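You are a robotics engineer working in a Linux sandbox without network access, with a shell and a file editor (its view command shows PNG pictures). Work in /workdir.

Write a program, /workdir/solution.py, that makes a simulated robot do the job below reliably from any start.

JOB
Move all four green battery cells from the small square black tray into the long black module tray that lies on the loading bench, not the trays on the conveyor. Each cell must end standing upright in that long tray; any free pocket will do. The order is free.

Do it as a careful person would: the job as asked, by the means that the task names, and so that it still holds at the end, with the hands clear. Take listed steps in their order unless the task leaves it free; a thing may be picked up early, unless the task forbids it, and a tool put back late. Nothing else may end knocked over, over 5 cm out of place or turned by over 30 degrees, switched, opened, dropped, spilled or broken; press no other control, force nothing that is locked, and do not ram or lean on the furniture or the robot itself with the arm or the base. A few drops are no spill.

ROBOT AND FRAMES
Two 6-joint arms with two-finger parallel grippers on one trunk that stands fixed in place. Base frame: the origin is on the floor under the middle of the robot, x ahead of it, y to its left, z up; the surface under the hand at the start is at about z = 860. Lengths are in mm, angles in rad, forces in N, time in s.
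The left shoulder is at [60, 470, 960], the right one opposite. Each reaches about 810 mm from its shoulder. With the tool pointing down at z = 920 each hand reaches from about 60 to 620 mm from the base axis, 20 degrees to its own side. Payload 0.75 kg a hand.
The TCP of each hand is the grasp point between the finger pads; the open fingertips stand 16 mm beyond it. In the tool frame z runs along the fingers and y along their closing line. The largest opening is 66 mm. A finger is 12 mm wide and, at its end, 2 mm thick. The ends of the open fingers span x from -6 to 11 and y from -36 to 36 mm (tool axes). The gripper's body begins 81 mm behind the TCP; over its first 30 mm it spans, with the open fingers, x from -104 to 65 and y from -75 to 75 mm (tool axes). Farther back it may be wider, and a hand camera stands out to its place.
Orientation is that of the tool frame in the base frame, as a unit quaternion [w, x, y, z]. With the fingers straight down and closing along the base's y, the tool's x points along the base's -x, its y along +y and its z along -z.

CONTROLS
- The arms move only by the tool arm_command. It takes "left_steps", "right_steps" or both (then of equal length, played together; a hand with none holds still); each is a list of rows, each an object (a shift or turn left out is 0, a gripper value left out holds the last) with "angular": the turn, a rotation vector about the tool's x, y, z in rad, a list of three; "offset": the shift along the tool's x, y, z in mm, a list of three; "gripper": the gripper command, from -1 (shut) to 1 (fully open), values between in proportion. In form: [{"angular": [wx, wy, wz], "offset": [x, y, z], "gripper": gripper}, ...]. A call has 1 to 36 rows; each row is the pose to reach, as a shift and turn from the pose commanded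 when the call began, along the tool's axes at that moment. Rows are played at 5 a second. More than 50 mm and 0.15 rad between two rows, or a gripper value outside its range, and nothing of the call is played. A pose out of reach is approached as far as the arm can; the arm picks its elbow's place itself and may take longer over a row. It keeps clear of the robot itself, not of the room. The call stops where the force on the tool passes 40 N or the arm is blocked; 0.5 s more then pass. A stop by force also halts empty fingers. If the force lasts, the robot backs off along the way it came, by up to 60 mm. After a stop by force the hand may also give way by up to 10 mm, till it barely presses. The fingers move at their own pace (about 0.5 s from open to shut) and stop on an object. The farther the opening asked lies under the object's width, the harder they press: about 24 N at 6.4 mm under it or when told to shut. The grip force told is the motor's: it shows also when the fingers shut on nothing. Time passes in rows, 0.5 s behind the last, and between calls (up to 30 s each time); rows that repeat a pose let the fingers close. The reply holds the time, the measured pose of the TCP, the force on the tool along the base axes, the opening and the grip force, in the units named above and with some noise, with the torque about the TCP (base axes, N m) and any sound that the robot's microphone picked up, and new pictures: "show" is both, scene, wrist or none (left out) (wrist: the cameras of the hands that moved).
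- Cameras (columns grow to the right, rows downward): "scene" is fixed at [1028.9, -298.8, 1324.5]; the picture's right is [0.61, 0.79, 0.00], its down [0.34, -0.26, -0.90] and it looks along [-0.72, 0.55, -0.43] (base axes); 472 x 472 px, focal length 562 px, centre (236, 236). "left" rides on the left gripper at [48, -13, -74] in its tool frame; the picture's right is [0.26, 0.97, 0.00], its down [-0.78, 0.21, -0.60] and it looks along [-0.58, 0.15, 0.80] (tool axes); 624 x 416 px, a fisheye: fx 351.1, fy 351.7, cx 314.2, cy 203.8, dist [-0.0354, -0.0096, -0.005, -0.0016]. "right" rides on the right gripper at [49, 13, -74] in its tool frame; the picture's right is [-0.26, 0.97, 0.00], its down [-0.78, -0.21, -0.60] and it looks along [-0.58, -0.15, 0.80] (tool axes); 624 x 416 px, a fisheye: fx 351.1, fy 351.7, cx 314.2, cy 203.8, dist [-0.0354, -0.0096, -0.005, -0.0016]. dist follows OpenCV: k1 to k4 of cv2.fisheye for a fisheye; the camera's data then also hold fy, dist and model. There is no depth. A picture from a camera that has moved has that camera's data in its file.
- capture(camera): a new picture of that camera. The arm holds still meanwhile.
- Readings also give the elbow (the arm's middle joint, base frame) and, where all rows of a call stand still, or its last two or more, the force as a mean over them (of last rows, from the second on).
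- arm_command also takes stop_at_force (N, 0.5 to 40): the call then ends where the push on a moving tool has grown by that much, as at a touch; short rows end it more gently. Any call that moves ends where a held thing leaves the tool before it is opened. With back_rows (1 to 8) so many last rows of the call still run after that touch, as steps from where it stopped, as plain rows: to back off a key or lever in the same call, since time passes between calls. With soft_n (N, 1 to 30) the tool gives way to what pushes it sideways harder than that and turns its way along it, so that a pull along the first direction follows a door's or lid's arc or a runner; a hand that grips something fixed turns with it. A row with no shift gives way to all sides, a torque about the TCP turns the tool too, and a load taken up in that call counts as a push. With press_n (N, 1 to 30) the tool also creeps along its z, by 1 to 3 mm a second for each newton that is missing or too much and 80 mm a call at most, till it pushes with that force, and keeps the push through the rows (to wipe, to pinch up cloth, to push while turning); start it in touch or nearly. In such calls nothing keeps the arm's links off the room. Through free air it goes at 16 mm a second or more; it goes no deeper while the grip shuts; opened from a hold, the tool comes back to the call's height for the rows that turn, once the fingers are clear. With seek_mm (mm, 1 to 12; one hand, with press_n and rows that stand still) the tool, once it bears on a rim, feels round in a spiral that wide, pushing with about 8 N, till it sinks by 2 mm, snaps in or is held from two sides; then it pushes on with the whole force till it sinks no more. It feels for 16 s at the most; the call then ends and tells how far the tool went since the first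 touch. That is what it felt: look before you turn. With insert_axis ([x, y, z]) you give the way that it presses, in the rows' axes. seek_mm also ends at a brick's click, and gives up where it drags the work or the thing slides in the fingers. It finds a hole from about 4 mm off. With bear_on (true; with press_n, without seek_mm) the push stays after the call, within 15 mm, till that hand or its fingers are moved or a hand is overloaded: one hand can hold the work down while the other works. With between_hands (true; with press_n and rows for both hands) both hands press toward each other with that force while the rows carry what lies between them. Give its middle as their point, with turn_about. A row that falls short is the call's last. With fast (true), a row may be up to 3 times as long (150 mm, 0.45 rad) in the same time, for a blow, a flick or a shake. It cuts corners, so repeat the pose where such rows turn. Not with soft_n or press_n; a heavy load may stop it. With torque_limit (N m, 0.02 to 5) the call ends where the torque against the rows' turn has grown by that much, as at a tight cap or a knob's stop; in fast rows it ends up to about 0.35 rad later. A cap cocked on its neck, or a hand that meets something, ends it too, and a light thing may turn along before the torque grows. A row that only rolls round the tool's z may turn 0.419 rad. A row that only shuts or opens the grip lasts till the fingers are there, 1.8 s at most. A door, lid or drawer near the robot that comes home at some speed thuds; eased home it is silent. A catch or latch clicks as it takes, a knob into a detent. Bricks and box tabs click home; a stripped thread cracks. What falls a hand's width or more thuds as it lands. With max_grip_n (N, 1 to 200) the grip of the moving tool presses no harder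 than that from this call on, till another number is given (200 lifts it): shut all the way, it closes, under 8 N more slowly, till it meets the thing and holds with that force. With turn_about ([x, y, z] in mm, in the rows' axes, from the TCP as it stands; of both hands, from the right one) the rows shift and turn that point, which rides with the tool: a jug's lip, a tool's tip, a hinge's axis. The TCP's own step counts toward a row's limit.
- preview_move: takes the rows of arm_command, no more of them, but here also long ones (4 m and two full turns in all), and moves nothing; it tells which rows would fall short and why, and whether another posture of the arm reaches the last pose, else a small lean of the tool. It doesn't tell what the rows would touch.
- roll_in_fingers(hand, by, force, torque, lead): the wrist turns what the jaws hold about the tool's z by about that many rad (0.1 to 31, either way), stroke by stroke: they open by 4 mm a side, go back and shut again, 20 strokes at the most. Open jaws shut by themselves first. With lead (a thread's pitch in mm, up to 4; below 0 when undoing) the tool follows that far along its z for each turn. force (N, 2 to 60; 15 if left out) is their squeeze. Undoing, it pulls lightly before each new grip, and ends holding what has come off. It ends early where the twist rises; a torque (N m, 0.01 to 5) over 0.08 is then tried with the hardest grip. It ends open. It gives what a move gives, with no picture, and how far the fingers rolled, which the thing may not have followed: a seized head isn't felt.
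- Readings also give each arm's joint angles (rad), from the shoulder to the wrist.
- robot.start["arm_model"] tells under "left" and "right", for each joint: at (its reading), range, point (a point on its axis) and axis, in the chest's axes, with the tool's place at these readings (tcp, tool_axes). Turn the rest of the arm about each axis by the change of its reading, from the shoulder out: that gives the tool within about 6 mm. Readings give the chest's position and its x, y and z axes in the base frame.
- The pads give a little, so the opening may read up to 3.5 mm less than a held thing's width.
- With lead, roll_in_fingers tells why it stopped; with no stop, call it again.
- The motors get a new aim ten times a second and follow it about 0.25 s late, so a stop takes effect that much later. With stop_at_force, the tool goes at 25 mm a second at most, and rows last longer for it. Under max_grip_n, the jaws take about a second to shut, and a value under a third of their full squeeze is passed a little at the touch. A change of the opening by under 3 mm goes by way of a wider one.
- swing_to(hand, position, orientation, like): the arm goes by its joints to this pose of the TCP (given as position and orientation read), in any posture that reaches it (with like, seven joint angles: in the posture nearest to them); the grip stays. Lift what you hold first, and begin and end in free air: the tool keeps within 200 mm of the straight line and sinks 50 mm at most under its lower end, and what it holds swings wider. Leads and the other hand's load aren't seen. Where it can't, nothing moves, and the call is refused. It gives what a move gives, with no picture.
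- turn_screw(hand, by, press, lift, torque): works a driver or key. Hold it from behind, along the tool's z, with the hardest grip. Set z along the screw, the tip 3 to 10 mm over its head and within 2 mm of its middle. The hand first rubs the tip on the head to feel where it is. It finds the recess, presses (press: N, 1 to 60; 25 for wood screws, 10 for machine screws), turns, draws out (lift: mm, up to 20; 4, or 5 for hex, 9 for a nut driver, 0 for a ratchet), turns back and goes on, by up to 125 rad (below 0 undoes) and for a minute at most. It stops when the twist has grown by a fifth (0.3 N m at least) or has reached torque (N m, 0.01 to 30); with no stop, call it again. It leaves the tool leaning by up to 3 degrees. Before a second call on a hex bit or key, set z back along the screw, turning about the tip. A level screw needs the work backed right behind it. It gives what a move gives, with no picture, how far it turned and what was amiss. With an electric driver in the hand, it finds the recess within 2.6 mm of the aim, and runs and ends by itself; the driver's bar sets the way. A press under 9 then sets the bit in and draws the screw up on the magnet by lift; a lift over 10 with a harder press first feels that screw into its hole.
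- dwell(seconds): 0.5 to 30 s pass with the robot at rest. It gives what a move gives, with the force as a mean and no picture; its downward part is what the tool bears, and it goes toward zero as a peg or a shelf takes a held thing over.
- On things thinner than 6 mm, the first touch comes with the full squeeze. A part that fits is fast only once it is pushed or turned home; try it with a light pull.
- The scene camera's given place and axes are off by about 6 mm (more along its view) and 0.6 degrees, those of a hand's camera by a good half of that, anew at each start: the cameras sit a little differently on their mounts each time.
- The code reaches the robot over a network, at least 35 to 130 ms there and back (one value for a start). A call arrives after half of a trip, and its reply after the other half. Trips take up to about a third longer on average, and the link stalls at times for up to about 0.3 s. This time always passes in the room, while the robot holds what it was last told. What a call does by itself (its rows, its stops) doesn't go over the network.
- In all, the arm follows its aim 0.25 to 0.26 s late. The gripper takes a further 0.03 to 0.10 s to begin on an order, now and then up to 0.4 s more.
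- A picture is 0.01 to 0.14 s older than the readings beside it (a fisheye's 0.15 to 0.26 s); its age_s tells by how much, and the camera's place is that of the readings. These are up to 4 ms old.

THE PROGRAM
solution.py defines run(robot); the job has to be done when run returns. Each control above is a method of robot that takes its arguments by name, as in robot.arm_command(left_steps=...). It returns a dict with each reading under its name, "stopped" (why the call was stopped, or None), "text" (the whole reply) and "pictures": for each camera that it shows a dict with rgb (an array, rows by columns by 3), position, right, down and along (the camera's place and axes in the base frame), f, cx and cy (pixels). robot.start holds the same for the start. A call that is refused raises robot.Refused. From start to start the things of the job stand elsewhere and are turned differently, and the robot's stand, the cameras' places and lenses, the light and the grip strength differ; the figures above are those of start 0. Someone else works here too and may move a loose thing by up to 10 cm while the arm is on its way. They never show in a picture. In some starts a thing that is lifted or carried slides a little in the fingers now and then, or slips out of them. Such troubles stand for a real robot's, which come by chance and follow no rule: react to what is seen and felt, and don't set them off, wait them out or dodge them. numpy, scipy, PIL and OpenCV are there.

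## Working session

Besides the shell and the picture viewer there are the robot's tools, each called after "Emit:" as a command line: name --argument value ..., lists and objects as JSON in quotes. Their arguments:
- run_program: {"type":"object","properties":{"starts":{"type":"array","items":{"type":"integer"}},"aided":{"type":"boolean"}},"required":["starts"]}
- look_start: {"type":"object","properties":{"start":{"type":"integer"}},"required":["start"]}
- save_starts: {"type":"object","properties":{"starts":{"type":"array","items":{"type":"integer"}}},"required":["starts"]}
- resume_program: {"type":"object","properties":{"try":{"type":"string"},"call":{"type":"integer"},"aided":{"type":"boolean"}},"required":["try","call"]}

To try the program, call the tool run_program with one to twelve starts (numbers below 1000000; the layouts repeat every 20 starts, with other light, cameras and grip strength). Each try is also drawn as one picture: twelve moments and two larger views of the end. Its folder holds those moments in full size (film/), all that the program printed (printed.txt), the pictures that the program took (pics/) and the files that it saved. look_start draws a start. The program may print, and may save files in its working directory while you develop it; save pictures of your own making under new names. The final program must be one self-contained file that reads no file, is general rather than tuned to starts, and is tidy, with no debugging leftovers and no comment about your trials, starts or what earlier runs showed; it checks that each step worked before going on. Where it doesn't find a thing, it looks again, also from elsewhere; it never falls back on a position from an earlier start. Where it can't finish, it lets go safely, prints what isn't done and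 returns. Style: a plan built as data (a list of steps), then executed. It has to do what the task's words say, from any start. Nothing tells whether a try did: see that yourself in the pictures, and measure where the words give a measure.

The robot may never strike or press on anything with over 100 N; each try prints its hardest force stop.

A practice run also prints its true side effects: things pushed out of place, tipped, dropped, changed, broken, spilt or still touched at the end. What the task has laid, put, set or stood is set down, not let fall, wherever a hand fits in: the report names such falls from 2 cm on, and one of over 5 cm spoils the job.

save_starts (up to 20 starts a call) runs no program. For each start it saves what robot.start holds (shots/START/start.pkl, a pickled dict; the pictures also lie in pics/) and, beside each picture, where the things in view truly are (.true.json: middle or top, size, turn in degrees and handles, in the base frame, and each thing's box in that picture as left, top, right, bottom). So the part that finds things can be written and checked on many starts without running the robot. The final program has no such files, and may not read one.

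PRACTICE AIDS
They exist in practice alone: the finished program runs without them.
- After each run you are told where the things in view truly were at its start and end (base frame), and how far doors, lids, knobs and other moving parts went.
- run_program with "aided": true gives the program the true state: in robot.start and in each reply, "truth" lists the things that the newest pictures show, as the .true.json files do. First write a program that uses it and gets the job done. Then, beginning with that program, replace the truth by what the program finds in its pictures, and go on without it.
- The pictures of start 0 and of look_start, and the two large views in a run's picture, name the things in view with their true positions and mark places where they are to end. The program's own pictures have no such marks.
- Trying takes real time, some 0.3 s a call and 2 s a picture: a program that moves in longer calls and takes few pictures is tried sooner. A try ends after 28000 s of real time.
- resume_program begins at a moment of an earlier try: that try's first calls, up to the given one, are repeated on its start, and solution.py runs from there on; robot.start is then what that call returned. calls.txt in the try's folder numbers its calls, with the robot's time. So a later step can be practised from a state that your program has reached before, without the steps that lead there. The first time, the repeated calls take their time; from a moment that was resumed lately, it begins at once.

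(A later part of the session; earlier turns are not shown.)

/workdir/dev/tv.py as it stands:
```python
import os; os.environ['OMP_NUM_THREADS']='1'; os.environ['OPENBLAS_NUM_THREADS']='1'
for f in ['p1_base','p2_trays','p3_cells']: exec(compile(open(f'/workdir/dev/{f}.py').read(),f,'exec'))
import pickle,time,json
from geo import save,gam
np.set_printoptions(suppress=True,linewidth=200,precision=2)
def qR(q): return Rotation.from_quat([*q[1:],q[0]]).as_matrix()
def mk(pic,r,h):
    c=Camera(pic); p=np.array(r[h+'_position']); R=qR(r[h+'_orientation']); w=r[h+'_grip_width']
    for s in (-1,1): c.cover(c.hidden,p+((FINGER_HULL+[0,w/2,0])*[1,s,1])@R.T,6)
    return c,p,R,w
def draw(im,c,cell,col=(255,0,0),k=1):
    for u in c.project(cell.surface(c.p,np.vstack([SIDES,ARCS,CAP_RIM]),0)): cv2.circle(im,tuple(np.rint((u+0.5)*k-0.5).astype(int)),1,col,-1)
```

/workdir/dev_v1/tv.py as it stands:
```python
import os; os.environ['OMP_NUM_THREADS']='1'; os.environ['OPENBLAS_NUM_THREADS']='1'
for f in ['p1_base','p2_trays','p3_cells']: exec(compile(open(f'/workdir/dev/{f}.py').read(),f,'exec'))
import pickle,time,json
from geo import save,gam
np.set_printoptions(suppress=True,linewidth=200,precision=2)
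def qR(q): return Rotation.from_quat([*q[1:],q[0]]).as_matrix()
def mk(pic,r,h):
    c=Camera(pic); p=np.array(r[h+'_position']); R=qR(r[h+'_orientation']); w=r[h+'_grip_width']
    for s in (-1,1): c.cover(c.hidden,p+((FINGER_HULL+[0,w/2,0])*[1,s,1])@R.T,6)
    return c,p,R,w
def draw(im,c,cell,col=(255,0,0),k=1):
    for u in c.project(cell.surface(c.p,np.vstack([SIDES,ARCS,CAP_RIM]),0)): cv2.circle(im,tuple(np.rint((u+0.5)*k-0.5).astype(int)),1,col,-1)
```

```bash
cd /workdir/dev; export OMP_NUM_THREADS=1 OPENBLAS_NUM_THREADS=1; sed -n '/^STAND/,$p' ../runs/010_start0/trace.txt | cut -c1-170; python3 rv.py 010_start0 48 51 ; cp ../pics/rv.png ../pics/rv1.png; python3 rv.py 010_start3 46 49; python3 -c "
import cv2,numpy as np
cv2.imwrite('/workdir/pics/rv.png',np.vstack([cv2.imread('/workdir/pics/rv1.png'),cv2.imread('/workdir/pics/rv.png')]))"
```

```text
STAND
  move #27 l t 43.8 [ 400.2  166.8 1012.9] err [-0.7  0.8 -0.4] rot [ 0.1  0.1 -0. ] lean 1 F [0.1, 0.0, -9.6]
  move #28 l t 47.4 [ 270.8  500.  1060. ] err [-2.6  0.7  2.8] rot [-1.7 -1.2 -0.1] lean 0 F [11.8, 1.3, 5.0]
  look #29 l 9 {} rise -5.6 [-3.5  1.9 -0.1] held [-0.2 -0.1 20.8] [ 1.3 -0.1] 0.73
  move #30 l t 50.0 [ 325.4  472.  1011.7] err [-1.5  0.5 -3.4] rot [ 0.1  0.6 -0.3] lean 1 F [-11.8, 0.2, -5.3]
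  move #31 l t 51.2 [325.4 472.  965.7] err [ 3.1 -0.7  2. ] rot [-0.  -0.2 -0.3] lean 1 F [0.3, 0.7, 5.5]
  look #32 l 0 {} rise -5.6 [-3.5  1.9 -0.1] held [-0.8 -0.2 22.1] [0.9 0.2] 0.81
  move #33 l t 54.2 [324.6 471.9 939.1] err [ 0.1 -1.5  0.3] rot [ 0.   0.  -0.3] lean 1 F [0.3, 1.1, 5.5]
   nudge #34 [ 0.   0.  -2.2] -> [320.5 468.  879.5] Fz 8.3
   nudge #35 [ 0.2 -0.  -2.2] -> [319.9 468.1 876.3] Fz 4.1
   nudge #36 [ 0.5  0.2 -2.2] -> [321.9 468.  875.4] Fz 6.6
   nudge #37 [-0.9  0.  -2.2] -> [320.3 468.  872.2] Fz 7.1
   nudge #38 [ 0.7 -0.2 -2.2] -> [319.8 468.1 868.8] Fz 5.3
   nudge #39 [ 1.1 -0.2 -2.2] -> [320.5 468.1 867.2] Fz 4.7
   nudge #40 [ 0.2 -0.1 -2.2] -> [320.8 468.3 865.4] Fz 6.0
   nudge #41 [-0.3 -0.  -2.2] -> [319.5 468.3 862.4] Fz 3.7
   nudge #42 [ 0.6  0.1 -2.2] -> [320.4 468.3 861. ] Fz 4.3
   nudge #43 [-0.1  0.1 -2.2] -> [320.2 468.3 859.2] Fz 9.5
   nudge #44 [-0.2  0.2 -2.2] -> [323.3 468.4 858.6] Fz 15.8
  move #46 l t 73.4 [ 322.4  470.1 1000. ] err [-1.8  0.6 -4. ] rot [0.1 0.4 0.5] lean 2 F [1.7, -1.1, -8.9]
  move #47 l t 74.9 [ 262.2  470.  1060. ] err [-0.8  1.4  3.6] rot [-0.2 -0.4 -0.2] lean 0 F [2.1, -0.5, -8.5]
  look #48 l 20 {'square': [344.0, 104.0]} rise -4.7 [-3.5  1.8 -0.1]
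    cells [276.1 164.  898.5] 1.00/0.81;
FIND [320. 470. 860.]
  move #50 l t 78.5 [ 279.1  470.  1020. ] err [2.7 0.2 2. ] rot [-0.1 -0.1  0.3] lean 0 F [0.9, 1.6, 6.9]
  look #51 l 9 {} rise -4.7 [-3.5  1.8 -0.1]
    cells
real 76 cpu 9
```

View /workdir/pics/rv.png

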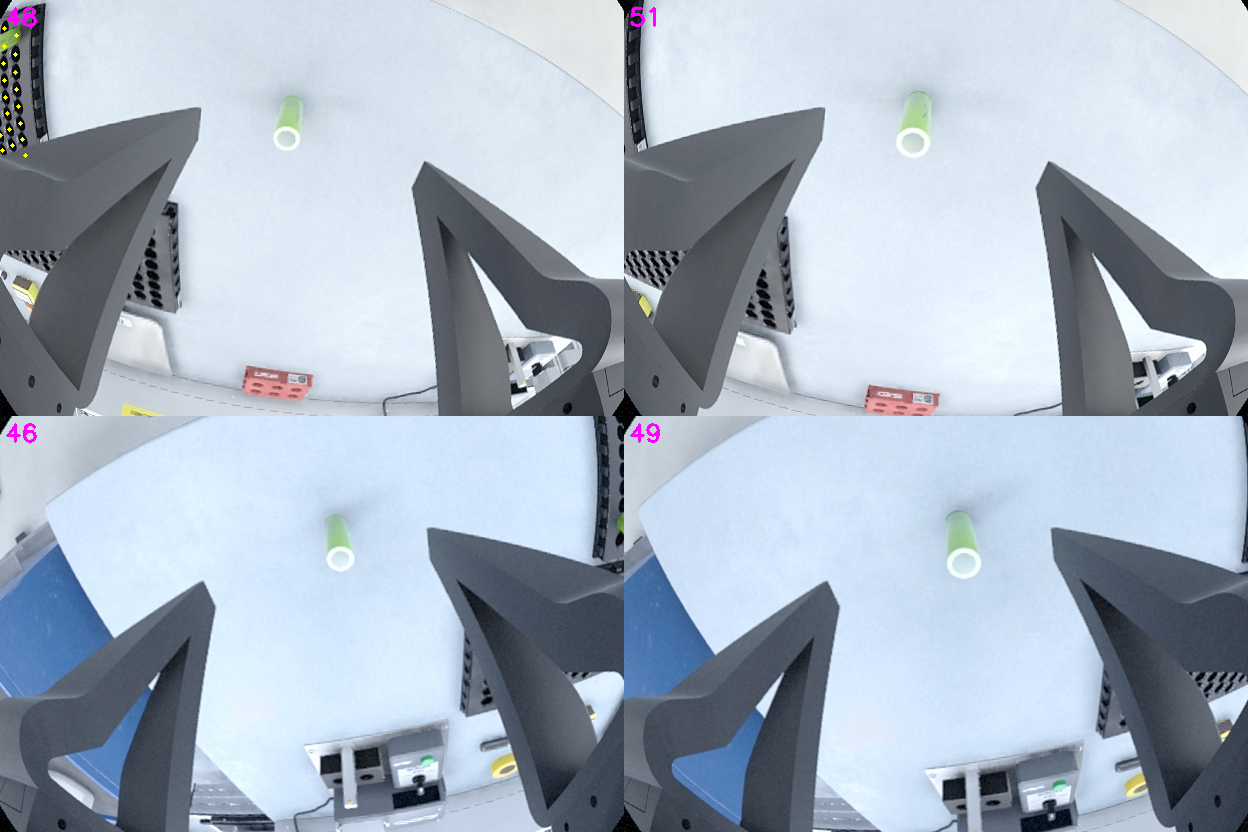

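```bash
cd /workdir/dev; ls; wc -l p*.py dbg.py x_drop.py; cat build.sh; cat p1_base.py
```

```text
__pycache__
arm0.py
build.sh
dbg.py
ed.py
final.py
geo.py
ja.py
kin.py
lat0.py
p1_base.py
p2_trays.py
p3_cells.py
p4_arm.py
p5_job.py
rep0.txt
rep1.txt
replay.py
rv.py
st.py
t1.py
t10.py
t11.py
t12.py
t13.py
t2.py
t3.py
t4.py
t5.py
t6.py
t7.py
t8.py
t9.py
tr.sh
tv.py
vis.py
x_drop.py
x_fric.py
  192 p1_base.py
  184 p2_trays.py
  221 p3_cells.py
  246 p4_arm.py
  362 p5_job.py
   51 dbg.py
   21 x_drop.py
 1277 total
#!/bin/bash
cd /workdir/dev
cat p1_base.py p2_trays.py p3_cells.py p4_arm.py p5_job.py > final.py
if [ "$1" = final ]; then cp final.py ../solution.py; else cat final.py dbg.py $2 > ../solution.py; fi
python3 -m py_compile ../solution.py
"""Moves four battery cells from the square tray into pockets of the long tray.

The arms are soft and their readings are some degrees off, so all fine work goes by the hand cameras:
the lattice of pockets in each picture gives the camera's true tilt and height, and a cylinder fitted
to a cell's outline gives the cell's pose, in a pocket, lying loose or between the fingers.
A survey yields a plan, a list of steps; a step that fails its check leads to a new survey and plan.

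Lengths are in mm, angles in rad.
"""
import copy
from dataclasses import dataclass
from functools import cached_property

import cv2
import numpy as np
from scipy import ndimage
from scipy.spatial import cKDTree
from scipy.spatial.transform import Rotation

# The parts.
BENCH_Z = 860.0
FLOOR_Z = BENCH_Z + 6.0               # of a pocket
TRAY_TOP_Z = BENCH_Z + 20.0
THROAT_Z = TRAY_TOP_Z - 2.8           # where a pocket's chamfer ends and its dark bore begins
HIDDEN_Z = THROAT_Z - 1.2             # a cell in a pocket is seen down to here
POCKET_R = 9.3
ROW_PITCH, COLUMN_PITCH = 20.6, 24.7  # neighbouring columns are staggered by half a row
ROWS, COLUMNS = 8, {"square": 6, "long": 20}
TRAY_SIZE = {"square": (192.0, 188.0), "long": (192.0, 534.0)}
CELL_COUNT, CELL_R, CELL_LENGTH = 4, 9.0, 65.0

# The gripper, in tool axes. A finger's y counts outward from its pad.
FULL_OPENING = 66.0
TIP_CORNER = np.array([7.0, 0.0, 16.0])
PAD_MIDDLE = np.array([2.0, 0.0, 6.0])
FINGER_HULL = np.array([(7, 0, 16), (-4, 0, 16), (7, 3, 16), (-4, 3, 16), (13, 4, -45), (-25, 5, -45), (16, 22, -30),
                        (22, 32, -42), (22, 45, -65), (-25, 45, -65), (15, 7, -65), (-25, 7, -65)], float)

# The work.
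TRAVEL_Z = 1000.0                     # the hand, and a cell hanging from it, pass over standing cells
LOOKOUT_Z = 1060.0
GRIP_DEPTH = 27.0                     # from a cell's top down to the pads' middle
RELEASE_OPENING = 38.0
AIM_SHORT = 0.6                       # of a pocket's axis, since the arm gives way forward under load
CELL_SPACING = 57.0                   # leaves room for the fingers between placed cells
LEANS = np.radians([0, 8, 16, 24, 32, 40])
ROUNDS = 14

UP = np.array([0.0, 0.0, 1.0])
FLAT = np.array([1.0, 1.0, 0.0])


class Trouble(Exception):
    """A step did not pass its check."""


# ---------------------------------------------------------------- geometry

def length(v):
    return np.linalg.norm(v, axis=-1)


def apart(a, b):
    """Horizontal distance."""
    return length(np.asarray(a)[..., :2] - np.asarray(b)[..., :2])


def unit(v):
    return v / np.maximum(length(v)[..., None], 1e-9)


def at_height(point, z):
    return point * FLAT + z * UP


def turn(rotvec):
    return Rotation.from_rotvec(rotvec).as_matrix()


def rotvec_of(matrix):
    return Rotation.from_matrix(matrix).as_rotvec()


def heading(angle):
    return np.stack([np.cos(angle), np.sin(angle), np.zeros_like(angle)], -1)


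def bearing(v):
    return np.arctan2(v[1], v[0])


def tool_axes(yaw, lean):
    """The tool facing along yaw, its camera behind it, its fingers leaning forward from straight down."""
    return turn(yaw * UP) @ turn([0, -lean, 0]) @ np.diag([-1.0, 1.0, -1.0])


def grid(*axes):
    """All combinations of the values, a row each."""
    return np.stack(np.meshgrid(*axes, indexing="ij"), -1).reshape(-1, len(axes))


def thinned(places, spacing):
    """The places without those that lie within spacing of an earlier one."""
    kept = []
    for place in places:
        if all(apart(place, other) > spacing for other in kept):
            kept.append(place)
    return kept


def robust_fit(misses, x, slack, tolerances):
    """Least squares over misses(x) that slights those beyond each tolerance in turn. slack: how far x may plausibly be from 0."""
    x, firmness = np.array(x, float), np.diag(0.5 / np.asarray(slack, float)) ** 2
    for tolerance in tolerances:
        now = misses(x)
        slopes = np.array([misses(x + nudge) - now for nudge in 1e-4 * np.eye(len(x))]) / 1e-4
        step = np.zeros_like(x)
        for _ in range(5):
            weighted = slopes / (1 + ((now + step @ slopes) / tolerance) ** 2)
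            step = -np.linalg.solve(weighted @ slopes.T + firmness, weighted @ now + firmness @ x)
        x += step
    return x


class Camera:
    """A picture with its lens and its pose (p, R)."""

    def __init__(self, picture):
        self.p = np.array(picture["position"], float)
        self.R = Rotation.from_matrix(np.column_stack([picture[k] for k in ("right", "down", "along")])).as_matrix()
        self.f = np.array([picture["f"], picture.get("fy", picture["f"])])
        self.c = np.array([picture["cx"], picture["cy"]])
        self.k = np.array(picture["dist"]) if picture.get("model") == "fisheye" else None
        rgb = picture["rgb"].astype(np.float32)
        self.size = np.array(rgb.shape[1::-1])
        self.grey = rgb.mean(2)
        self.shade = np.log(self.grey + 10)
        self.lime = rgb[..., 1] - rgb[..., 2]
        red, green, blue = np.moveaxis(cv2.GaussianBlur(rgb, (0, 0), 0.7), 2, 0)
        self.green = (green - blue > 0.33 * green + 8) & (green - red > 0.2 * (green - blue)) & (red > 0.4 * green)
        self.hidden = np.zeros(self.green.shape, np.uint8)

    def at(self, p, R):
        moved = copy.copy(self)
        moved.p, moved.R = p, R
        return moved

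    def _stretch(self, angle):
        return np.polyval([*self.k[::-1], 1.0], np.minimum(angle, 1.25) ** 2)

    def project(self, points):
        local = (np.asarray(points) - self.p) @ self.R
        if self.k is None:
            return local[..., :2] / np.maximum(local[..., 2:], 1e-3) * self.f + self.c
        radius = np.hypot(local[..., 0], local[..., 1]) + 1e-9
        angle = np.arctan2(radius, local[..., 2])
        return local[..., :2] * (angle * self._stretch(angle) / radius)[..., None] * self.f + self.c

    def rays(self, pixels):
        xy = (np.asarray(pixels, float) - self.c) / self.f
        if self.k is None:
            return unit(np.concatenate([xy, np.ones_like(xy[..., :1])], -1)) @ self.R.T
        radius = angle = length(xy)[..., None] + 1e-9
        for _ in range(8):
            angle = radius / self._stretch(angle)
        return np.concatenate([xy * np.sin(angle) / radius, np.cos(angle)], -1) @ self.R.T

    def on_level(self, pixels, z):
        rays = self.rays(pixels)
        return self.p + rays * ((z - self.p[2]) / np.minimum(rays[..., 2:], -0.05))

    def sample(self, image, pixels):
        return ndimage.map_coordinates(image, [pixels[..., 1], pixels[..., 0]], output=float, order=1, mode="nearest")

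    def pick(self, mask, pixels):
        index = np.clip(np.rint(pixels), 0, self.size - 1).astype(int)
        return mask[index[..., 1], index[..., 0]] > 0

    def inside(self, pixels):
        return ((pixels >= 1) & (pixels <= self.size - 2)).all(-1)

    def clear(self, pixels):
        return self.inside(pixels) & ~self.pick(self.hidden, pixels)

    def cover(self, mask, points, margin):
        """Marks in mask where the convex body with these corners appears."""
        edges = points[:, None, None] + (points[None, :, None] - points[:, None, None]) * np.linspace(0, 1, 5)[:, None]
        hull = cv2.convexHull(np.rint(self.project(edges.reshape(-1, 3))).astype(np.int32))
        cv2.fillConvexPoly(mask, hull, 1)
        cv2.polylines(mask, [hull], True, 1, 2 * margin + 1)
```

```bash
cd /workdir/dev; cat p2_trays.py
```

```text
# ---------------------------------------------------------------- seeing trays

def find_pockets(cam):
    """Centres of the empty pockets in view: dark discs of the right size at tray height."""
    footprint = cam.on_level(grid(*(np.linspace(0, n - 1, 12) for n in cam.size)), THROAT_Z)[:, :2]
    reach = min(2.2 * (cam.p[2] - THROAT_Z), 420.0)
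    low, high = np.maximum(footprint.min(0), cam.p[:2] - reach), np.minimum(footprint.max(0), cam.p[:2] + reach)
    if (high - low).min() < 40:
        return np.zeros((0, 3))
    step = 1.3
    xs, ys = np.meshgrid(np.arange(low[0], high[0], step), np.arange(low[1], high[1], step), indexing="ij")
    level = np.dstack([xs, ys, np.full_like(xs, THROAT_Z)])
    pixels = cam.project(level).astype(np.float32)
    plan_view = cv2.remap(cam.shade, pixels, None, cv2.INTER_LINEAR)

    radius = np.hypot(*np.mgrid[-9:10, -9:10]) * step
    weight = (radius < POCKET_R + 2) / (radius < POCKET_R + 2).sum()
    disc = np.tanh((radius - POCKET_R + 0.4) / 0.9)
    disc -= (disc * weight).sum()
    disc /= np.sqrt((disc ** 2 * weight).sum())

    def smear(image, kernel):
        return cv2.filter2D(image.astype(np.float32), -1, kernel.astype(np.float32))

    variance = smear(plan_view ** 2, weight) - smear(plan_view, weight) ** 2
    match = smear(plan_view, weight * disc) / np.sqrt(np.maximum(variance, 0) + 0.002)
    match[smear(cam.inside(pixels), weight) < 0.99] = 0
    centres = level[(match == cv2.dilate(match, np.ones((11, 11)))) & (match > 0.42)]
    return fit_rims(cam, centres) if len(centres) else centres


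def fit_rims(cam, centres):
    """Shifts each centre to the middle of the rim round it, and drops those without a round rim."""
    spokes, radii = heading(np.arange(32) * np.pi / 16), np.arange(6.0, 12.1, 0.2)
    design = spokes + UP
    centres = centres.copy()
    for _ in range(2):
        profile = cam.sample(cam.shade, cam.project(centres[:, None, None] + spokes[:, None] * radii[:, None]))
        rim = radii[ndimage.gaussian_filter1d(profile, 2, axis=2, order=1, mode="nearest").argmax(2)]
        weight = np.ones_like(rim)
        for _ in range(4):
            circle = np.linalg.solve(design.T @ (weight[..., None] * design), ((weight * rim) @ design)[..., None])[..., 0]
            weight = 1 / (1 + ((rim - circle @ design.T) / 0.5) ** 2)
        centres += circle * FLAT
    return centres[weight.mean(1) > 0.58]


HOPS = np.array([(2, 0), (-2, 0), (0, 2), (0, -2)] + [(rows, side) for rows in (1, -1, 3, -3) for side in (1, -1)])


def link_pockets(pockets):
    """Groups pockets into patches of lattice: (members, their (half row, column) numbers, yaw)."""
    if len(pockets) < 8:
        return []
    xy = pockets[:, :2]
    tree = cKDTree(xy)
    steps = xy[tree.query(xy, 2)[1][:, 1]] - xy
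    free, patches = set(range(len(xy))), []
    for seed in np.argsort([-len(near) for near in tree.query_ball_point(xy, 45)]):
        along = steps[seed]
        if seed not in free or not 0.78 < length(along) / ROW_PITCH < 1.22:
            continue
        across = np.array([-along[1], along[0]]) * COLUMN_PITCH / ROW_PITCH
        numbers, queue = {seed: np.zeros(2, int)}, [seed]
        for here in queue:
            for hop, miss, there in zip(HOPS, *tree.query(xy[here] + HOPS @ [along / 2, across])):
                if miss < 4.2 and there in free and there not in numbers:
                    numbers[there] = numbers[here] + hop
                    queue.append(there)
        if len(queue) >= 8:
            free -= set(queue)
            patches.append((np.array(queue), np.array(list(numbers.values())), bearing(along)))
    return patches


def lattice(pose, numbers):
    """Places of the sites with these (half row, column) numbers in a lattice at pose (x, y, yaw)."""
    axes = np.array([heading(pose[2]) * ROW_PITCH / 2, heading(pose[2] + np.pi / 2) * COLUMN_PITCH])
    return at_height(pose, THROAT_Z) + np.asarray(numbers) @ axes


def level_camera(cam, pivot, doubt):
    """Corrects the camera's tilt (about pivot) and height so that the pockets form true lattices.

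    doubt, up to 1, tells how far the given pose may be off.
    Gives the camera, the pockets and the patches as (pose, numbers); without patches the camera is unchanged."""
    guess = cam

    def posed(x):
        tilt = turn(x[:3] * FLAT)
        return guess.at(pivot + tilt @ (guess.p - pivot) + x[2] * UP, tilt @ guess.R)

    def misses(x):
        sites = [lattice(pose, numbers) for (_, numbers, _), pose in zip(patches, x[3:].reshape(-1, 3))]
        return ((posed(x).project(np.vstack(sites)) - pixels[linked]) * trust).ravel()

    for _ in range(3):
        pockets = find_pockets(cam)
        patches = link_pockets(pockets)
        if not patches:
            return guess, pockets, []
        pixels, linked = cam.project(pockets), np.concatenate([members for members, _, _ in patches])
        trust = np.sqrt(length(pockets[linked] - cam.p) / 200)[:, None]
        start = [0, 0, 0] + [v for members, _, yaw in patches for v in (*pockets[members[0], :2], yaw)]
        best = robust_fit(misses, start, [0.1 * doubt, 0.1 * doubt, 15 * doubt] + [1e5] * 3 * len(patches), (50, 10, 2, 0.8, 0.4))
        before, cam = cam, posed(best)
        if length(rotvec_of(cam.R @ before.R.T)) < 0.02 and abs(cam.p[2] - before.p[2]) < 5:
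            break
    pockets, good = cam.on_level(pixels, THROAT_Z), []
    for (members, numbers, _), pose in zip(patches, best[3:].reshape(-1, 3)):
        fits = apart(lattice(pose, numbers), pockets[members]) < 1.2
        if fits.sum() >= 8 and fits.mean() > 0.7:
            good.append((pose, numbers[fits]))
    return (cam if good else guess), pockets, good


def pocket_numbers(kind):
    """(half row, column) numbers of a tray's pockets, counted from its first."""
    row, column = grid(range(ROWS), range(COLUMNS[kind])).T
    return np.column_stack([2 * row + column % 2, column])


@dataclass
class Tray:
    kind: str
    yaw: float
    pockets: np.ndarray

    @property
    def middle(self):
        return self.pockets.mean(0)

    def margins(self, points):
        """How far the points lie within the tray's long sides and within its ends."""
        return np.array(TRAY_SIZE[self.kind]) / 2 - np.abs((points - self.middle) @ turn(self.yaw * UP))[..., :2]

    def covers(self, point, beyond=0.0):
        return self.margins(point).min(-1) > -beyond

    def nearest(self, point):
        return self.pockets[apart(self.pockets, point).argmin()]


def pocket_evidence(cam, pockets, sites):
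    """For each site: 1 where a pocket is seen, -1 where there is plainly none, less where the picture hardly tells."""
    spokes = heading(np.arange(12) * np.pi / 6)
    bore, rim = (cam.project(sites[:, None] + radius * spokes) for radius in (6.0, POCKET_R + 2))
    near_cell = cv2.dilate(cam.green.astype(np.uint8), np.ones((15, 15)))
    in_view = (cam.clear(rim) & ~cam.pick(near_cell, rim)).all(1) & (apart(sites, cam.p) < 2 * (cam.p[2] - THROAT_Z))
    flat = np.median(cam.sample(cam.shade, rim), 1) - np.median(cam.sample(cam.shade, bore), 1) < 0.1
    miss = cKDTree(pockets).query(sites)[0]
    return np.select([miss < 2, (4 < miss) & (miss < 13), in_view & flat], [1.0, -1.0, -1.0], 0.0)


def identify_trays(cam, pockets, patches, known):
    """Tells which tray each patch belongs to and where that tray ends. Where the picture leaves it open, known decides."""
    trays = {}
    for pose, numbers in sorted(patches, key=lambda patch: (np.ptp(patch[1][:, 1]) < COLUMNS["square"], -len(patch[1]))):
        if any(tray.covers(lattice(pose, numbers)).mean() > 0.5 for tray in trays.values()):
            continue
        low, high = numbers.min(0) - [18, 22], numbers.max(0) + [19, 23]
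        sites = lattice(pose, grid(range(low[0], high[0]), range(low[1], high[1])))
        evidence = pocket_evidence(cam, pockets, sites)
        for other in trays.values():
            evidence[other.covers(sites, POCKET_R)] = -1
        penalty = np.where(evidence > 0, -0.15, -evidence).reshape(high - low)
        penalty[tuple((numbers - low).T)] = -2
        choices = []
        for kind in sorted(set(COLUMNS) - set(trays)):
            window = pocket_numbers(kind)
            firsts = grid(*(range(a - 2, b + 3) for a, b in zip(numbers.max(0) - window.max(0), numbers.min(0))))
            windows = firsts[firsts.sum(1) % 2 == 0][:, None] + window
            if len(windows):
                middles = lattice(pose, windows.mean(1))
                drift = (apart(middles, known[kind].middle) if kind in known
                         else 60 + 0.03 * apart(middles, lattice(pose, numbers.mean(0))))
                cost = 2 * len(numbers) + penalty[tuple(np.moveaxis(windows - low, 2, 0))].sum(1) + np.minimum(drift, 150) / 30
                choices.append((cost.min(), Tray(kind, pose[2], lattice(pose, windows[cost.argmin()]))))
        choices.sort(key=lambda choice: choice[0])
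        if choices and choices[0][0] < 8 + len(numbers) / 4 and (len(choices) == 1 or choices[1][0] > choices[0][0] + 1.5):
            trays[choices[0][1].kind] = choices[0][1]
    return trays
```

```bash
cd /workdir/dev; cat p3_cells.py
```

```text
# ---------------------------------------------------------------- seeing cells

@dataclass
class Cell:
    """One cell, or an array of guesses at one. The axis points from its foot to its top."""
    middle: np.ndarray
    axis: np.ndarray
    support: float = 0.0  # the share of its outline that the picture bears out

    @property
    def foot(self):
        return self.middle - self.axis * CELL_LENGTH / 2

    @property
    def top(self):
        return self.middle + self.axis * CELL_LENGTH / 2

    @property
    def grip_point(self):
        return self.top - self.axis * GRIP_DEPTH

    @property
    def upright(self):
        return self.axis[2] > np.cos(0.2)

    def carried(self, p, R):
        """This cell, given in the frame (p, R), in the frame that those are given in."""
        return Cell(p + self.middle @ R.T, self.axis @ R.T, self.support)

    def surface(self, eye, spots, floor, radius=CELL_R):
        """Points on the side, none of them under the height floor. spots holds (along, around):
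        along goes from -1 (foot) to 1, around from -1 to 1 over the part that faces the eye."""
        middle, axis = self.middle[..., None, :], self.axis[..., None, :]
        along = np.maximum(spots[:, 0] * CELL_LENGTH / 2, (floor - middle[..., 2]) / np.maximum(axis[..., 2], 0.01))
        out = eye - middle
        out = out - axis * (out * axis).sum(-1, keepdims=True)
        angle = (spots[:, 1] * np.arccos(np.minimum(CELL_R / length(out), 0.9)))[..., None]
        normal = np.cos(angle) * unit(out) + np.sin(angle) * np.cross(axis, unit(out))
        return middle + axis * along[..., None] + radius * normal

    def hull(self):
        across = unit(np.cross(self.axis, [0.6, 0.5, 0.1]))
        rim = turn(self.axis * np.arange(12)[:, None] * np.pi / 6) @ across * CELL_R
        return np.vstack([self.foot + rim, self.top + rim])


SIDES = grid(np.linspace(-0.93, 0.93, 16), [-1.0, 1.0])
ARCS = grid([-1.0, 1.0], np.linspace(-0.85, 0.85, 14))
CAP_RIM = grid([1.0], np.concatenate([np.linspace(1.1, 2.1, 9), -np.linspace(1.1, 2.1, 9)]))


def best_guess(cam, green, guesses, floor):
    """Of the guesses, the one that is most green within its outline and least just outside, and that score.

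    What lies under the height floor is taken as hidden in a pocket."""
    def share(points):
        pixels = cam.project(points)
        seen = cam.clear(pixels)
        return (cam.pick(green, pixels) & seen).sum(-1) / (seen.sum(-1) + 3)

    within = guesses.surface(cam.p, grid(np.linspace(-0.92, 0.92, 9), [-0.6, 0, 0.6]), floor + 3)
    outside = np.concatenate([guesses.surface(cam.p, SIDES[::3], floor, CELL_R + 2.5),
                              guesses.surface(cam.p, ARCS[1::3] * [1.12, 1], floor - 4)], -2)
    score = share(within) - 0.7 * share(outside)
    best = score.argmax()
    return Cell(guesses.middle[best], guesses.axis[best]), score[best]


def trace_outline(cam, cell, floor, reach):
    """For the outline's spots in view: the spot, its outward normal in the picture, the nearest edge, whether there is one."""
    sides = SIDES[cell.middle[2] + SIDES[:, 0] * cell.axis[2] * CELL_LENGTH / 2 > floor + 3]
    cap = CAP_RIM if unit(cam.p - cell.top) @ cell.axis > 0.25 else CAP_RIM[:0]
    spots = np.vstack([sides, ARCS, cap])
    on_side, on_arc, on_cap = np.repeat(np.eye(3, dtype=bool), [len(sides), len(ARCS), len(cap)], 1)
    points = cell.surface(cam.p, spots, floor)
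    pixels = cam.project(points)
    ahead = cam.project(cell.surface(cam.p, spots + 0.01 * np.column_stack([on_side, ~on_side]), floor)) - pixels
    beyond = np.where(on_arc[:, None], points + spots[:, :1] * cell.axis, cell.surface(cam.p, spots, floor, CELL_R + 1))
    normals = unit(ahead[:, ::-1] * [1, -1])
    normals *= np.sign(((cam.project(beyond) - pixels) * normals).sum(1))[:, None]

    steps = np.arange(-reach - 2, reach + 2, 0.25)
    lines = pixels[:, None] + normals[:, None] * steps[:, None]
    profile = np.where(on_cap[:, None], cam.sample(cam.grey, lines) / 3, cam.sample(cam.lime, lines))
    fall = -4 * ndimage.gaussian_filter1d(profile, 3, axis=1, order=1, mode="nearest")
    crests = fall * (fall == ndimage.maximum_filter1d(fall, 5, axis=1)) * (np.abs(steps) <= reach)
    edge = np.arange(len(spots)), (crests / (1 + (steps / reach) ** 2)).argmax(1)
    found = crests[edge] > 4
    seen = cam.clear(pixels) & (found | ~on_cap)
    return spots[seen], normals[seen], lines[edge][seen], found[seen]


def fit_cell(cam, guess, floor, slack):
    """Fits the guess to the picture's edges. slack: how far its middle (x, y, z) and its axis may plausibly be off."""
    frame = unit(np.cross(guess.axis, [0.6, 0.5, 0.1]))
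    frame = np.array([frame, np.cross(guess.axis, frame)])
    scale = cam.f[0] / length(guess.middle - cam.p)

    def posed(x):
        return Cell(guess.middle + x[:3], unit(guess.axis + x[3:] @ frame))

    def misses(x):
        return ((cam.project(posed(x).surface(cam.p, spots, floor)) - edges) * normals).sum(1)

    x = np.zeros(5)
    for reach in (4.0, 2.5, 1.2, 0.7):
        spots, normals, edges, found = trace_outline(cam, posed(x), floor, max(reach * scale, 2.0))
        if found.sum() < 12:
            return Cell(guess.middle, guess.axis)
        x = robust_fit(lambda x: misses(x)[found], x, [*slack, slack[-1]], [max(0.3 * reach * scale, 0.5)])
    cell = posed(x)
    cell.support = (found & (np.abs(misses(x)) < max(0.45 * scale, 1.0))).sum() / (len(found) + 6)
    return cell


def find_cells(cam, trays, held):
    """The cells in view other than the held one: in pockets, standing free or lying."""
    explained, cells = np.zeros_like(cam.hidden), []
    cam = copy.copy(cam)
    cam.hidden = cam.hidden.copy()
    if held is not None:
        cam.cover(cam.hidden, held.hull(), 5)
    for _ in range(2 * CELL_COUNT):
        rest = cv2.morphologyEx((cam.green & (cam.hidden + explained == 0)).astype(np.uint8), cv2.MORPH_OPEN, np.ones((3, 3)))
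        count, labels, stats, _ = cv2.connectedComponentsWithStats(rest)
        if count < 2 or stats[1:, cv2.CC_STAT_AREA].max() < 50:
            break
        blob = labels == 1 + stats[1:, cv2.CC_STAT_AREA].argmax()
        cell = explain_blob(cam, blob, trays)
        if cell is None:
            explained[blob] = 1
        else:
            cells.append(cell)
            cam.cover(explained, cell.hull(), 3)
            cam.cover(cam.hidden, cell.hull(), 1)
    return cells


def explain_blob(cam, blob, trays):
    """The cell that best accounts for a green blob, or None."""
    pixels = np.argwhere(blob)[:, ::-1]
    pixels = pixels[np.linspace(0, len(pixels) - 1, 70).astype(int)]
    if apart(cam.on_level(pixels, TRAY_TOP_Z), cam.p).min() > 3.0 * (cam.p[2] - TRAY_TOP_Z):
        return None

    def standing(foot_z):
        middles = at_height(np.vstack([cam.on_level(pixels, foot_z + z) for z in (25, 38, 52)]), foot_z + CELL_LENGTH / 2)
        return Cell(middles, np.tile(UP, (len(middles), 1)))

    def lying(level):
        middles, axes = cam.on_level(pixels, level + CELL_R), heading(np.arange(15) * np.pi / 15)
        return Cell(np.repeat(middles, len(axes), 0), np.tile(axes, (len(middles), 1)))

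    def fitted(guesses, floor, slack):
        guess, score = best_guess(cam, blob, guesses, floor)
        return fit_cell(cam, guess, floor, slack) if score > 0.35 else guess

    socketed = fitted(standing(FLOOR_Z), HIDDEN_Z, [10, 10, 0.05, 0.01])
    if socketed.support > 0.55 and any(apart(tray.nearest(socketed.foot), socketed.foot) < 3.5 for tray in trays.values()):
        return socketed
    on_bench = [fitted(standing(BENCH_Z), 0, [10, 10, 0.2, 0.01]), fitted(lying(BENCH_Z), 0, [10, 10, 2, 0.15])]
    fits = [cell for cell in on_bench if not any(tray.covers(cell.middle) for tray in trays.values())]
    best = max(fits + [socketed, fitted(lying(TRAY_TOP_Z), 0, [10, 10, 2, 0.15])], key=lambda cell: cell.support)
    return best if best.support > (0.45 if best.upright else 0.57) else None


def find_held_cell(cam, expected, pad, R, floor):
    """The cell between the fingers, searched for round the expected one; failing that, the expected one, without support.

    pad and R are the pads' middle and the tool's axes."""
    cam = copy.copy(cam)
    cam.hidden = np.zeros_like(cam.hidden)
    slack = [5, 5, 5, 0.15]
    cell = fit_cell(cam, expected, floor, slack)
    if cell.support < 0.7:
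        tilt, slide, shift = grid(np.arange(-0.6, 0.61, 0.1), np.arange(-45, 15, 3.0), np.arange(-9, 10, 3.0)).T
        axes = turn(tilt[:, None] * R[:, 1]) @ expected.axis
        middles = pad + axes * slide[:, None] + np.cross(axes, R[:, 1]) * shift[:, None]
        guess, _ = best_guess(cam, cam.green, Cell(middles, axes), floor)
        cell = max(cell, fit_cell(cam, guess, floor, slack), key=lambda fit: fit.support)
    return cell if cell.support > 0.45 else Cell(expected.middle, expected.axis)


def green_spots(cam):
    """Rough places on the bench of all that is green in a far view."""
    count, _, stats, centres = cv2.connectedComponentsWithStats(cam.green.astype(np.uint8))
    places = cam.on_level(centres[1:], TRAY_TOP_Z + 25)
    areas = stats[1:, cv2.CC_STAT_AREA] * (length(places - cam.p) / cam.f[0]) ** 2
    on_bench = (places[:, 0] > 100) & (places[:, 0] < 780) & (np.abs(places[:, 1]) < 650)
    return list(places[on_bench & (areas > 6 * CELL_R * CELL_R / 3)])


def find_finger_offset(cam, opening):
    """Where the fingers truly are, against their drawing, from the tips' corners on a light ground; or None.

    cam is posed in the tool's frame."""
    corners, pixels = [], []
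    for side in (-1, 1):
        corner = TIP_CORNER + [0, side * opening / 2, 0]
        centre = cam.project(corner)
        outward = unit(cam.project(corner + [1.0, -0.5 * side, 0.6]) - centre)
        window = centre + grid(*[np.arange(-32, 32, 0.5)] * 2)
        window = window[length(window - centre) < 32]
        grey = cam.sample(cam.grey, window)
        ahead, (dark, light) = (window - centre) @ outward, np.percentile(grey, [3, 70])
        finger = grey < (dark + light) / 2
        if light < 1.8 * dark + 20 or ahead[finger].max() > 25:
            return None
        tip = window[finger][ahead[finger].argmax()]
        if not 0.1 < finger[length(window - tip) < 10].mean() < 0.35:
            return None
        corners.append(corner)
        pixels.append(tip + outward)

    def misses(offset):
        return (cam.project(corners + offset) - pixels).ravel()

    offset = robust_fit(misses, np.zeros(3), [10] * 3, (50, 50))
    return offset if np.abs(misses(offset)).max() < 2.5 and length(offset) < 10 else None
```

```bash
cd /workdir/dev; cat p4_arm.py
```

```text
# ---------------------------------------------------------------- the arms

class Arm:
    """One arm, moved by poses (p, R) of its tool as its camera corrects them."""
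    JOINTS = [0, 1, 3, 4, 5, 6]  # of the seven that are read, those that move
    NIMBLE = [0, 2, 4]           # of these: waist, elbow and wrist pitch
    PLAY = np.array([2.2, 15.0, 4.5, 3.0, 4.0, 3.0]) / 1000  # by how much friction makes each joint trail its command

    def __init__(self, robot, side):
        self.robot, self.side, self.reply = robot, side, robot.start
        model, chest = robot.start["arm_model"][side], np.array(robot.start["chest position"])
        self.home = np.array(model["at"])[self.JOINTS]
        self.limits = np.array(model["range"])[self.JOINTS].T
        self.points = np.array(model["point"])[self.JOINTS] + chest
        self.axes = unit(np.array(model["axis"])[self.JOINTS])
        self.home_p = np.array(model["tcp"]) + chest
        self.home_R = Rotation.from_matrix(np.transpose(model["tool_axes"])).as_matrix()
        self.shoulder = self.points[1]
        self.outward = np.sign(self.shoulder[1])
        self.lead = np.zeros(6)                    # of the commands over the joints
        self.droop, self.rise = np.eye(3), 0.0     # the tool's true turn and height against its readings
        self.corrected_at = None                   # where the tool was when these were last found
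        self.finger_offset = np.zeros(3)
        self.fingers_measured = False
        self.held = None                           # the cell in the fingers, in tool axes

    def read(self, name):
        return self.reply[f"{self.side}_{name}"]

    @property
    def angles(self):
        return np.array(self.read("joint angles"))[self.JOINTS]

    @property
    def read_pose(self):
        return np.array(self.read("position")), Rotation.from_quat(np.roll(self.read("orientation"), -1)).as_matrix()

    @property
    def pose(self):
        p, R = self.read_pose
        return p + self.rise * UP, R @ self.droop

    @property
    def pad(self):
        return PAD_MIDDLE + self.finger_offset

    @property
    def gripping(self):
        return abs(self.read("grip_width") - 2 * CELL_R) < 4 and self.read("grasp_force") > 3

    def facing(self, point):
        return bearing(point - self.shoulder)

    @property
    def held_lean(self):
        """How far the tool leans when the held cell is upright."""
        return np.arctan2(-self.held.axis[0], -self.held.axis[2])

    def side_spots(self, z):
        """Places before the arm's own shoulder, away from the middle of the bench."""
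        steps = (260, 0), (260, 90), (260, -90), (350, 90), (350, -40), (300, 170), (220, -160)
        return [at_height(self.shoulder + [ahead, aside * self.outward, 0], z) for ahead, aside in steps]

    def forward(self, angles):
        """The tool's pose and the Jacobian at these joint angles."""
        R, shift, axes, points = np.eye(3), np.zeros(3), [], []
        for axis, point, step in zip(self.axes, self.points, turn(self.axes * (angles - self.home)[:, None])):
            axes.append(R @ axis)
            points.append(R @ point + shift)
            shift, R = shift + R @ (point - step @ point), R @ step
        p = R @ self.home_p + shift
        return p, R @ self.home_R, np.vstack([np.cross(axes, p - np.array(points)).T, np.transpose(axes)])

    def solve(self, p, R, angles):
        """Joint angles near the given ones that put the tool at this pose, or None."""
        weights = np.repeat([1.0, 200.0], 3)
        for _ in range(40):
            here, axes, jacobian = self.forward(angles)
            miss = np.append(p - here, rotvec_of(R @ axes.T)) * weights
            if length(miss) < 0.03:
                return angles
            jacobian = jacobian * weights[:, None]
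            step = np.linalg.solve(jacobian.T @ jacobian + 30 * np.eye(6), jacobian.T @ miss)
            angles = np.clip(angles + step / max(1, np.abs(step).max() / 0.3), *self.limits)
        return None

    def posture(self, p, R, elbow_spare=0.4):
        """Joint angles for this corrected pose, well within the joints' ranges and with the wrist bent, or None."""
        angles = self.solve(p - self.rise * UP, R @ self.droop.T, self.home)
        low, high = self.limits[0] + [0.1, 0.1, elbow_spare, 0.1, 0.1, 0.1], self.limits[1] - 0.1
        return angles if angles is not None and (low < angles).all() and (angles < high).all() and angles[4] > 0.25 else None

    def reaches(self, p, R):
        """Whether the tool can be at this pose and straight above it at travelling height."""
        return all(self.posture(point, R) is not None for point in (at_height(p, max(p[2], TRAVEL_Z)), p))

    def place_of(self, point):
        p, R = self.pose
        return p + R @ point

    def command(self, rows, **options):
        self.reply = self.robot.arm_command(**{f"{self.side}_steps": rows}, **options)
        if self.reply["stopped"]:
            self.lead = np.zeros(6)
            raise Trouble(f"the {self.side} arm was stopped: {self.reply['stopped']}")

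    def follow(self, path):
        """Plays a list of (joint angles, the commands' lead over them)."""
        base = self.angles + self.lead
        for chunk in (path[i:i + 36] for i in range(0, len(path), 36)):
            before, (base_p, base_R, _) = self.angles, self.forward(base)
            aims = [self.forward(angles + lead) for angles, lead in chunk]
            self.command([{"offset": ((p - base_p) @ base_R).tolist(), "angular": rotvec_of(base_R.T @ R).tolist()}
                          for p, R, _ in aims])
            base, lead = sum(chunk[-1]), chunk[-1][1]
            driven = (self.angles - before) * np.sign(lead) > 0.01
            self.lead = np.where(driven, lead, np.clip(base - self.angles, -self.PLAY, self.PLAY))

    def move(self, p, R, pace=25.0):
        """Moves the tool in a straight line, pace mm a row, each joint's command running ahead by its play."""
        here, axes = self.pose
        first, lead = self.angles, self.lead
        start_p, start_R, _ = self.forward(first)
        shift = p - here
        goal = self.posture(p, R) if length(rotvec_of(R @ axes.T)) > 0.5 else first
        goal = None if goal is None else self.solve(start_p + shift, start_R @ self.droop @ axes.T @ R @ self.droop.T, goal)
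        if goal is None:
            raise Trouble(f"the {self.side} arm cannot reach {p.round()}")
        swing = goal - first
        turns = [self.forward(first + part * swing)[1] for part in np.linspace(0, 1, 5)]
        twist = 4 * max(length(rotvec_of(a.T @ b)) for a, b in zip(turns, turns[1:]))
        count = int(max(length(shift) / pace, twist / 0.08)) + 1
        angles, path = first, []
        for part in np.arange(1, count + 1) / count:
            last, angles = angles, self.solve(start_p + part * shift, self.forward(first + part * swing)[1], angles)
            if angles is None:
                raise Trouble(f"the {self.side} arm has no straight way to {p.round()}")
            lead = np.clip(lead + (angles - last) * self.PLAY / 0.001, -self.PLAY, self.PLAY)
            path.append((angles, lead))
        self.follow(path)

    def nudge(self, point, shift):
        """Shifts a point of the tool by a little, with the three joints that stick least."""
        p, R, jacobian = self.forward(self.angles)
        rates = jacobian[:3] + np.cross(jacobian[3:].T, R @ self.droop @ point).T
        step = np.zeros(6)
        step[self.NIMBLE] = np.linalg.solve(rates[:, self.NIMBLE], shift)
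        way = np.sign(step) * (np.abs(step) * length(rates.T) > 0.35)
        lead = np.where(way == 0, self.lead, way * np.maximum(way * self.lead, 0.5 * self.PLAY))
        self.follow([(self.angles + part * step, lead) for part in (0.5, 1, 1, 1)])

    def feel_down(self, point, aim, free_z):
        """Lowers a point of the tool in small steps, steering it at each, till it is at aim or bears on something.

        The way is free down to free_z; that stretch shows how much of the force read is the joints' friction."""
        step, friction, unspent = 2.2, 4.0, 0.0
        for _ in range(30):
            before = self.place_of(point)
            if before[2] < aim[2] + 0.5:
                return
            self.nudge(point, 0.8 * (aim - before) * FLAT - step * UP)
            z, push = self.place_of(point)[2], self.read("wrist_force")[2]
            if z > free_z:
                friction = max(friction, push)
                continue
            unspent = max(0.0, unspent + step + 1.5 * (z - before[2]))
            if unspent > 5.5 or push > friction + 4:
                return

    def above(self, p, R):
        """The pose over this one at travelling height, leaning as much farther forward as the reach asks."""
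        hanging = 0.0 if self.held is None else -(R @ self.held.foot)[2] - CELL_LENGTH + GRIP_DEPTH - PAD_MIDDLE[2]
        top = at_height(p, max(p[2], TRAVEL_Z + max(hanging, 0.0)))
        leaned = (turn(lean * np.cross(heading(self.facing(p)), UP)) @ R for lean in LEANS)
        return top, next((axes for axes in leaned if self.posture(top, axes, 0.25) is not None), R)

    def rise_clear(self):
        top, R = self.above(*self.pose)
        if self.pose[0][2] < top[2] - 12:
            self.move(top, R, pace=15)

    def travel(self, p, R):
        """Goes up, across at travelling height and down."""
        self.rise_clear()
        top, axes = self.above(p, R)
        self.move(top, axes)
        if p[2] < top[2] or not np.allclose(axes, R):
            self.move(p, R, pace=15)

    def set_opening(self, opening):
        self.command([{"gripper": min(2 * opening / FULL_OPENING - 1, 1.0)}] * 4)

    def camera(self, fresh=True):
        """The hand's picture, posed by the corrected readings and with the fingers masked."""
        if fresh:
            self.command([{"offset": [0, 0, 0]}], show="wrist")
        cam = Camera(self.reply["pictures"][self.side])
        (read_p, read_R), (p, R) = self.read_pose, self.pose
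        cam = cam.at(p + R @ read_R.T @ (cam.p - read_p), R @ read_R.T @ cam.R)
        for side in (-1, 1):
            finger = (FINGER_HULL + [0, self.read("grip_width") / 2, 0]) * [1, side, 1] + self.finger_offset
            cam.cover(cam.hidden, p + finger @ R.T, 2 if self.fingers_measured else 8)
        return cam

    def level(self, assumed):
        """Levels the hand's camera on the pockets in view, and takes the correction over for the tool."""
        p, R = self.pose
        doubt = 1.0 if self.corrected_at is None else min(0.05 + length(p - self.corrected_at) / 600, 1.0)
        cam, pockets, patches = level_camera(assumed, p, doubt)
        if patches:
            tilt = cam.R @ assumed.R.T
            self.rise += (cam.p - p - tilt @ (assumed.p - p))[2]
            self.droop = turn(rotvec_of(self.droop @ R.T @ tilt @ R))
            self.corrected_at = p if self.corrected_at is not None or len(pockets) > 40 else None
        return cam, pockets, patches


@dataclass
class View:
    """What one picture of a hand's camera shows."""
    cam: Camera
    pockets: np.ndarray
    trays: dict
    held: Cell = None

    @cached_property
    def cells(self):
        return find_cells(self.cam, self.trays, self.held)

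    def seated(self, cell):
        """Whether the cell stands in a pocket of the long tray."""
        tray = self.trays.get("long")
        return (tray is not None and cell.upright and abs(cell.foot[2] - FLOOR_Z) < 3
                and apart(tray.nearest(cell.foot), cell.foot) < 4)

    def bare(self, points):
        """Whether these points of the bench are mostly in view and show nothing but its even colour."""
        cam, load = self.cam, np.zeros_like(self.cam.hidden)
        if self.held is not None:
            cam.cover(load, self.held.hull(), 8)
        pixels = cam.project(points)
        pixels = pixels[cam.inside(pixels) & ~cam.pick(cv2.dilate(cam.hidden, np.ones((15, 15))) + load, pixels)]
        relief = cv2.morphologyEx(cv2.GaussianBlur(cam.shade, (0, 0), 1.5), cv2.MORPH_GRADIENT, np.ones((7, 7)))
        return len(pixels) > 0.4 * len(points) and (cam.sample(relief, pixels) > 0.15).mean() < 0.02
```

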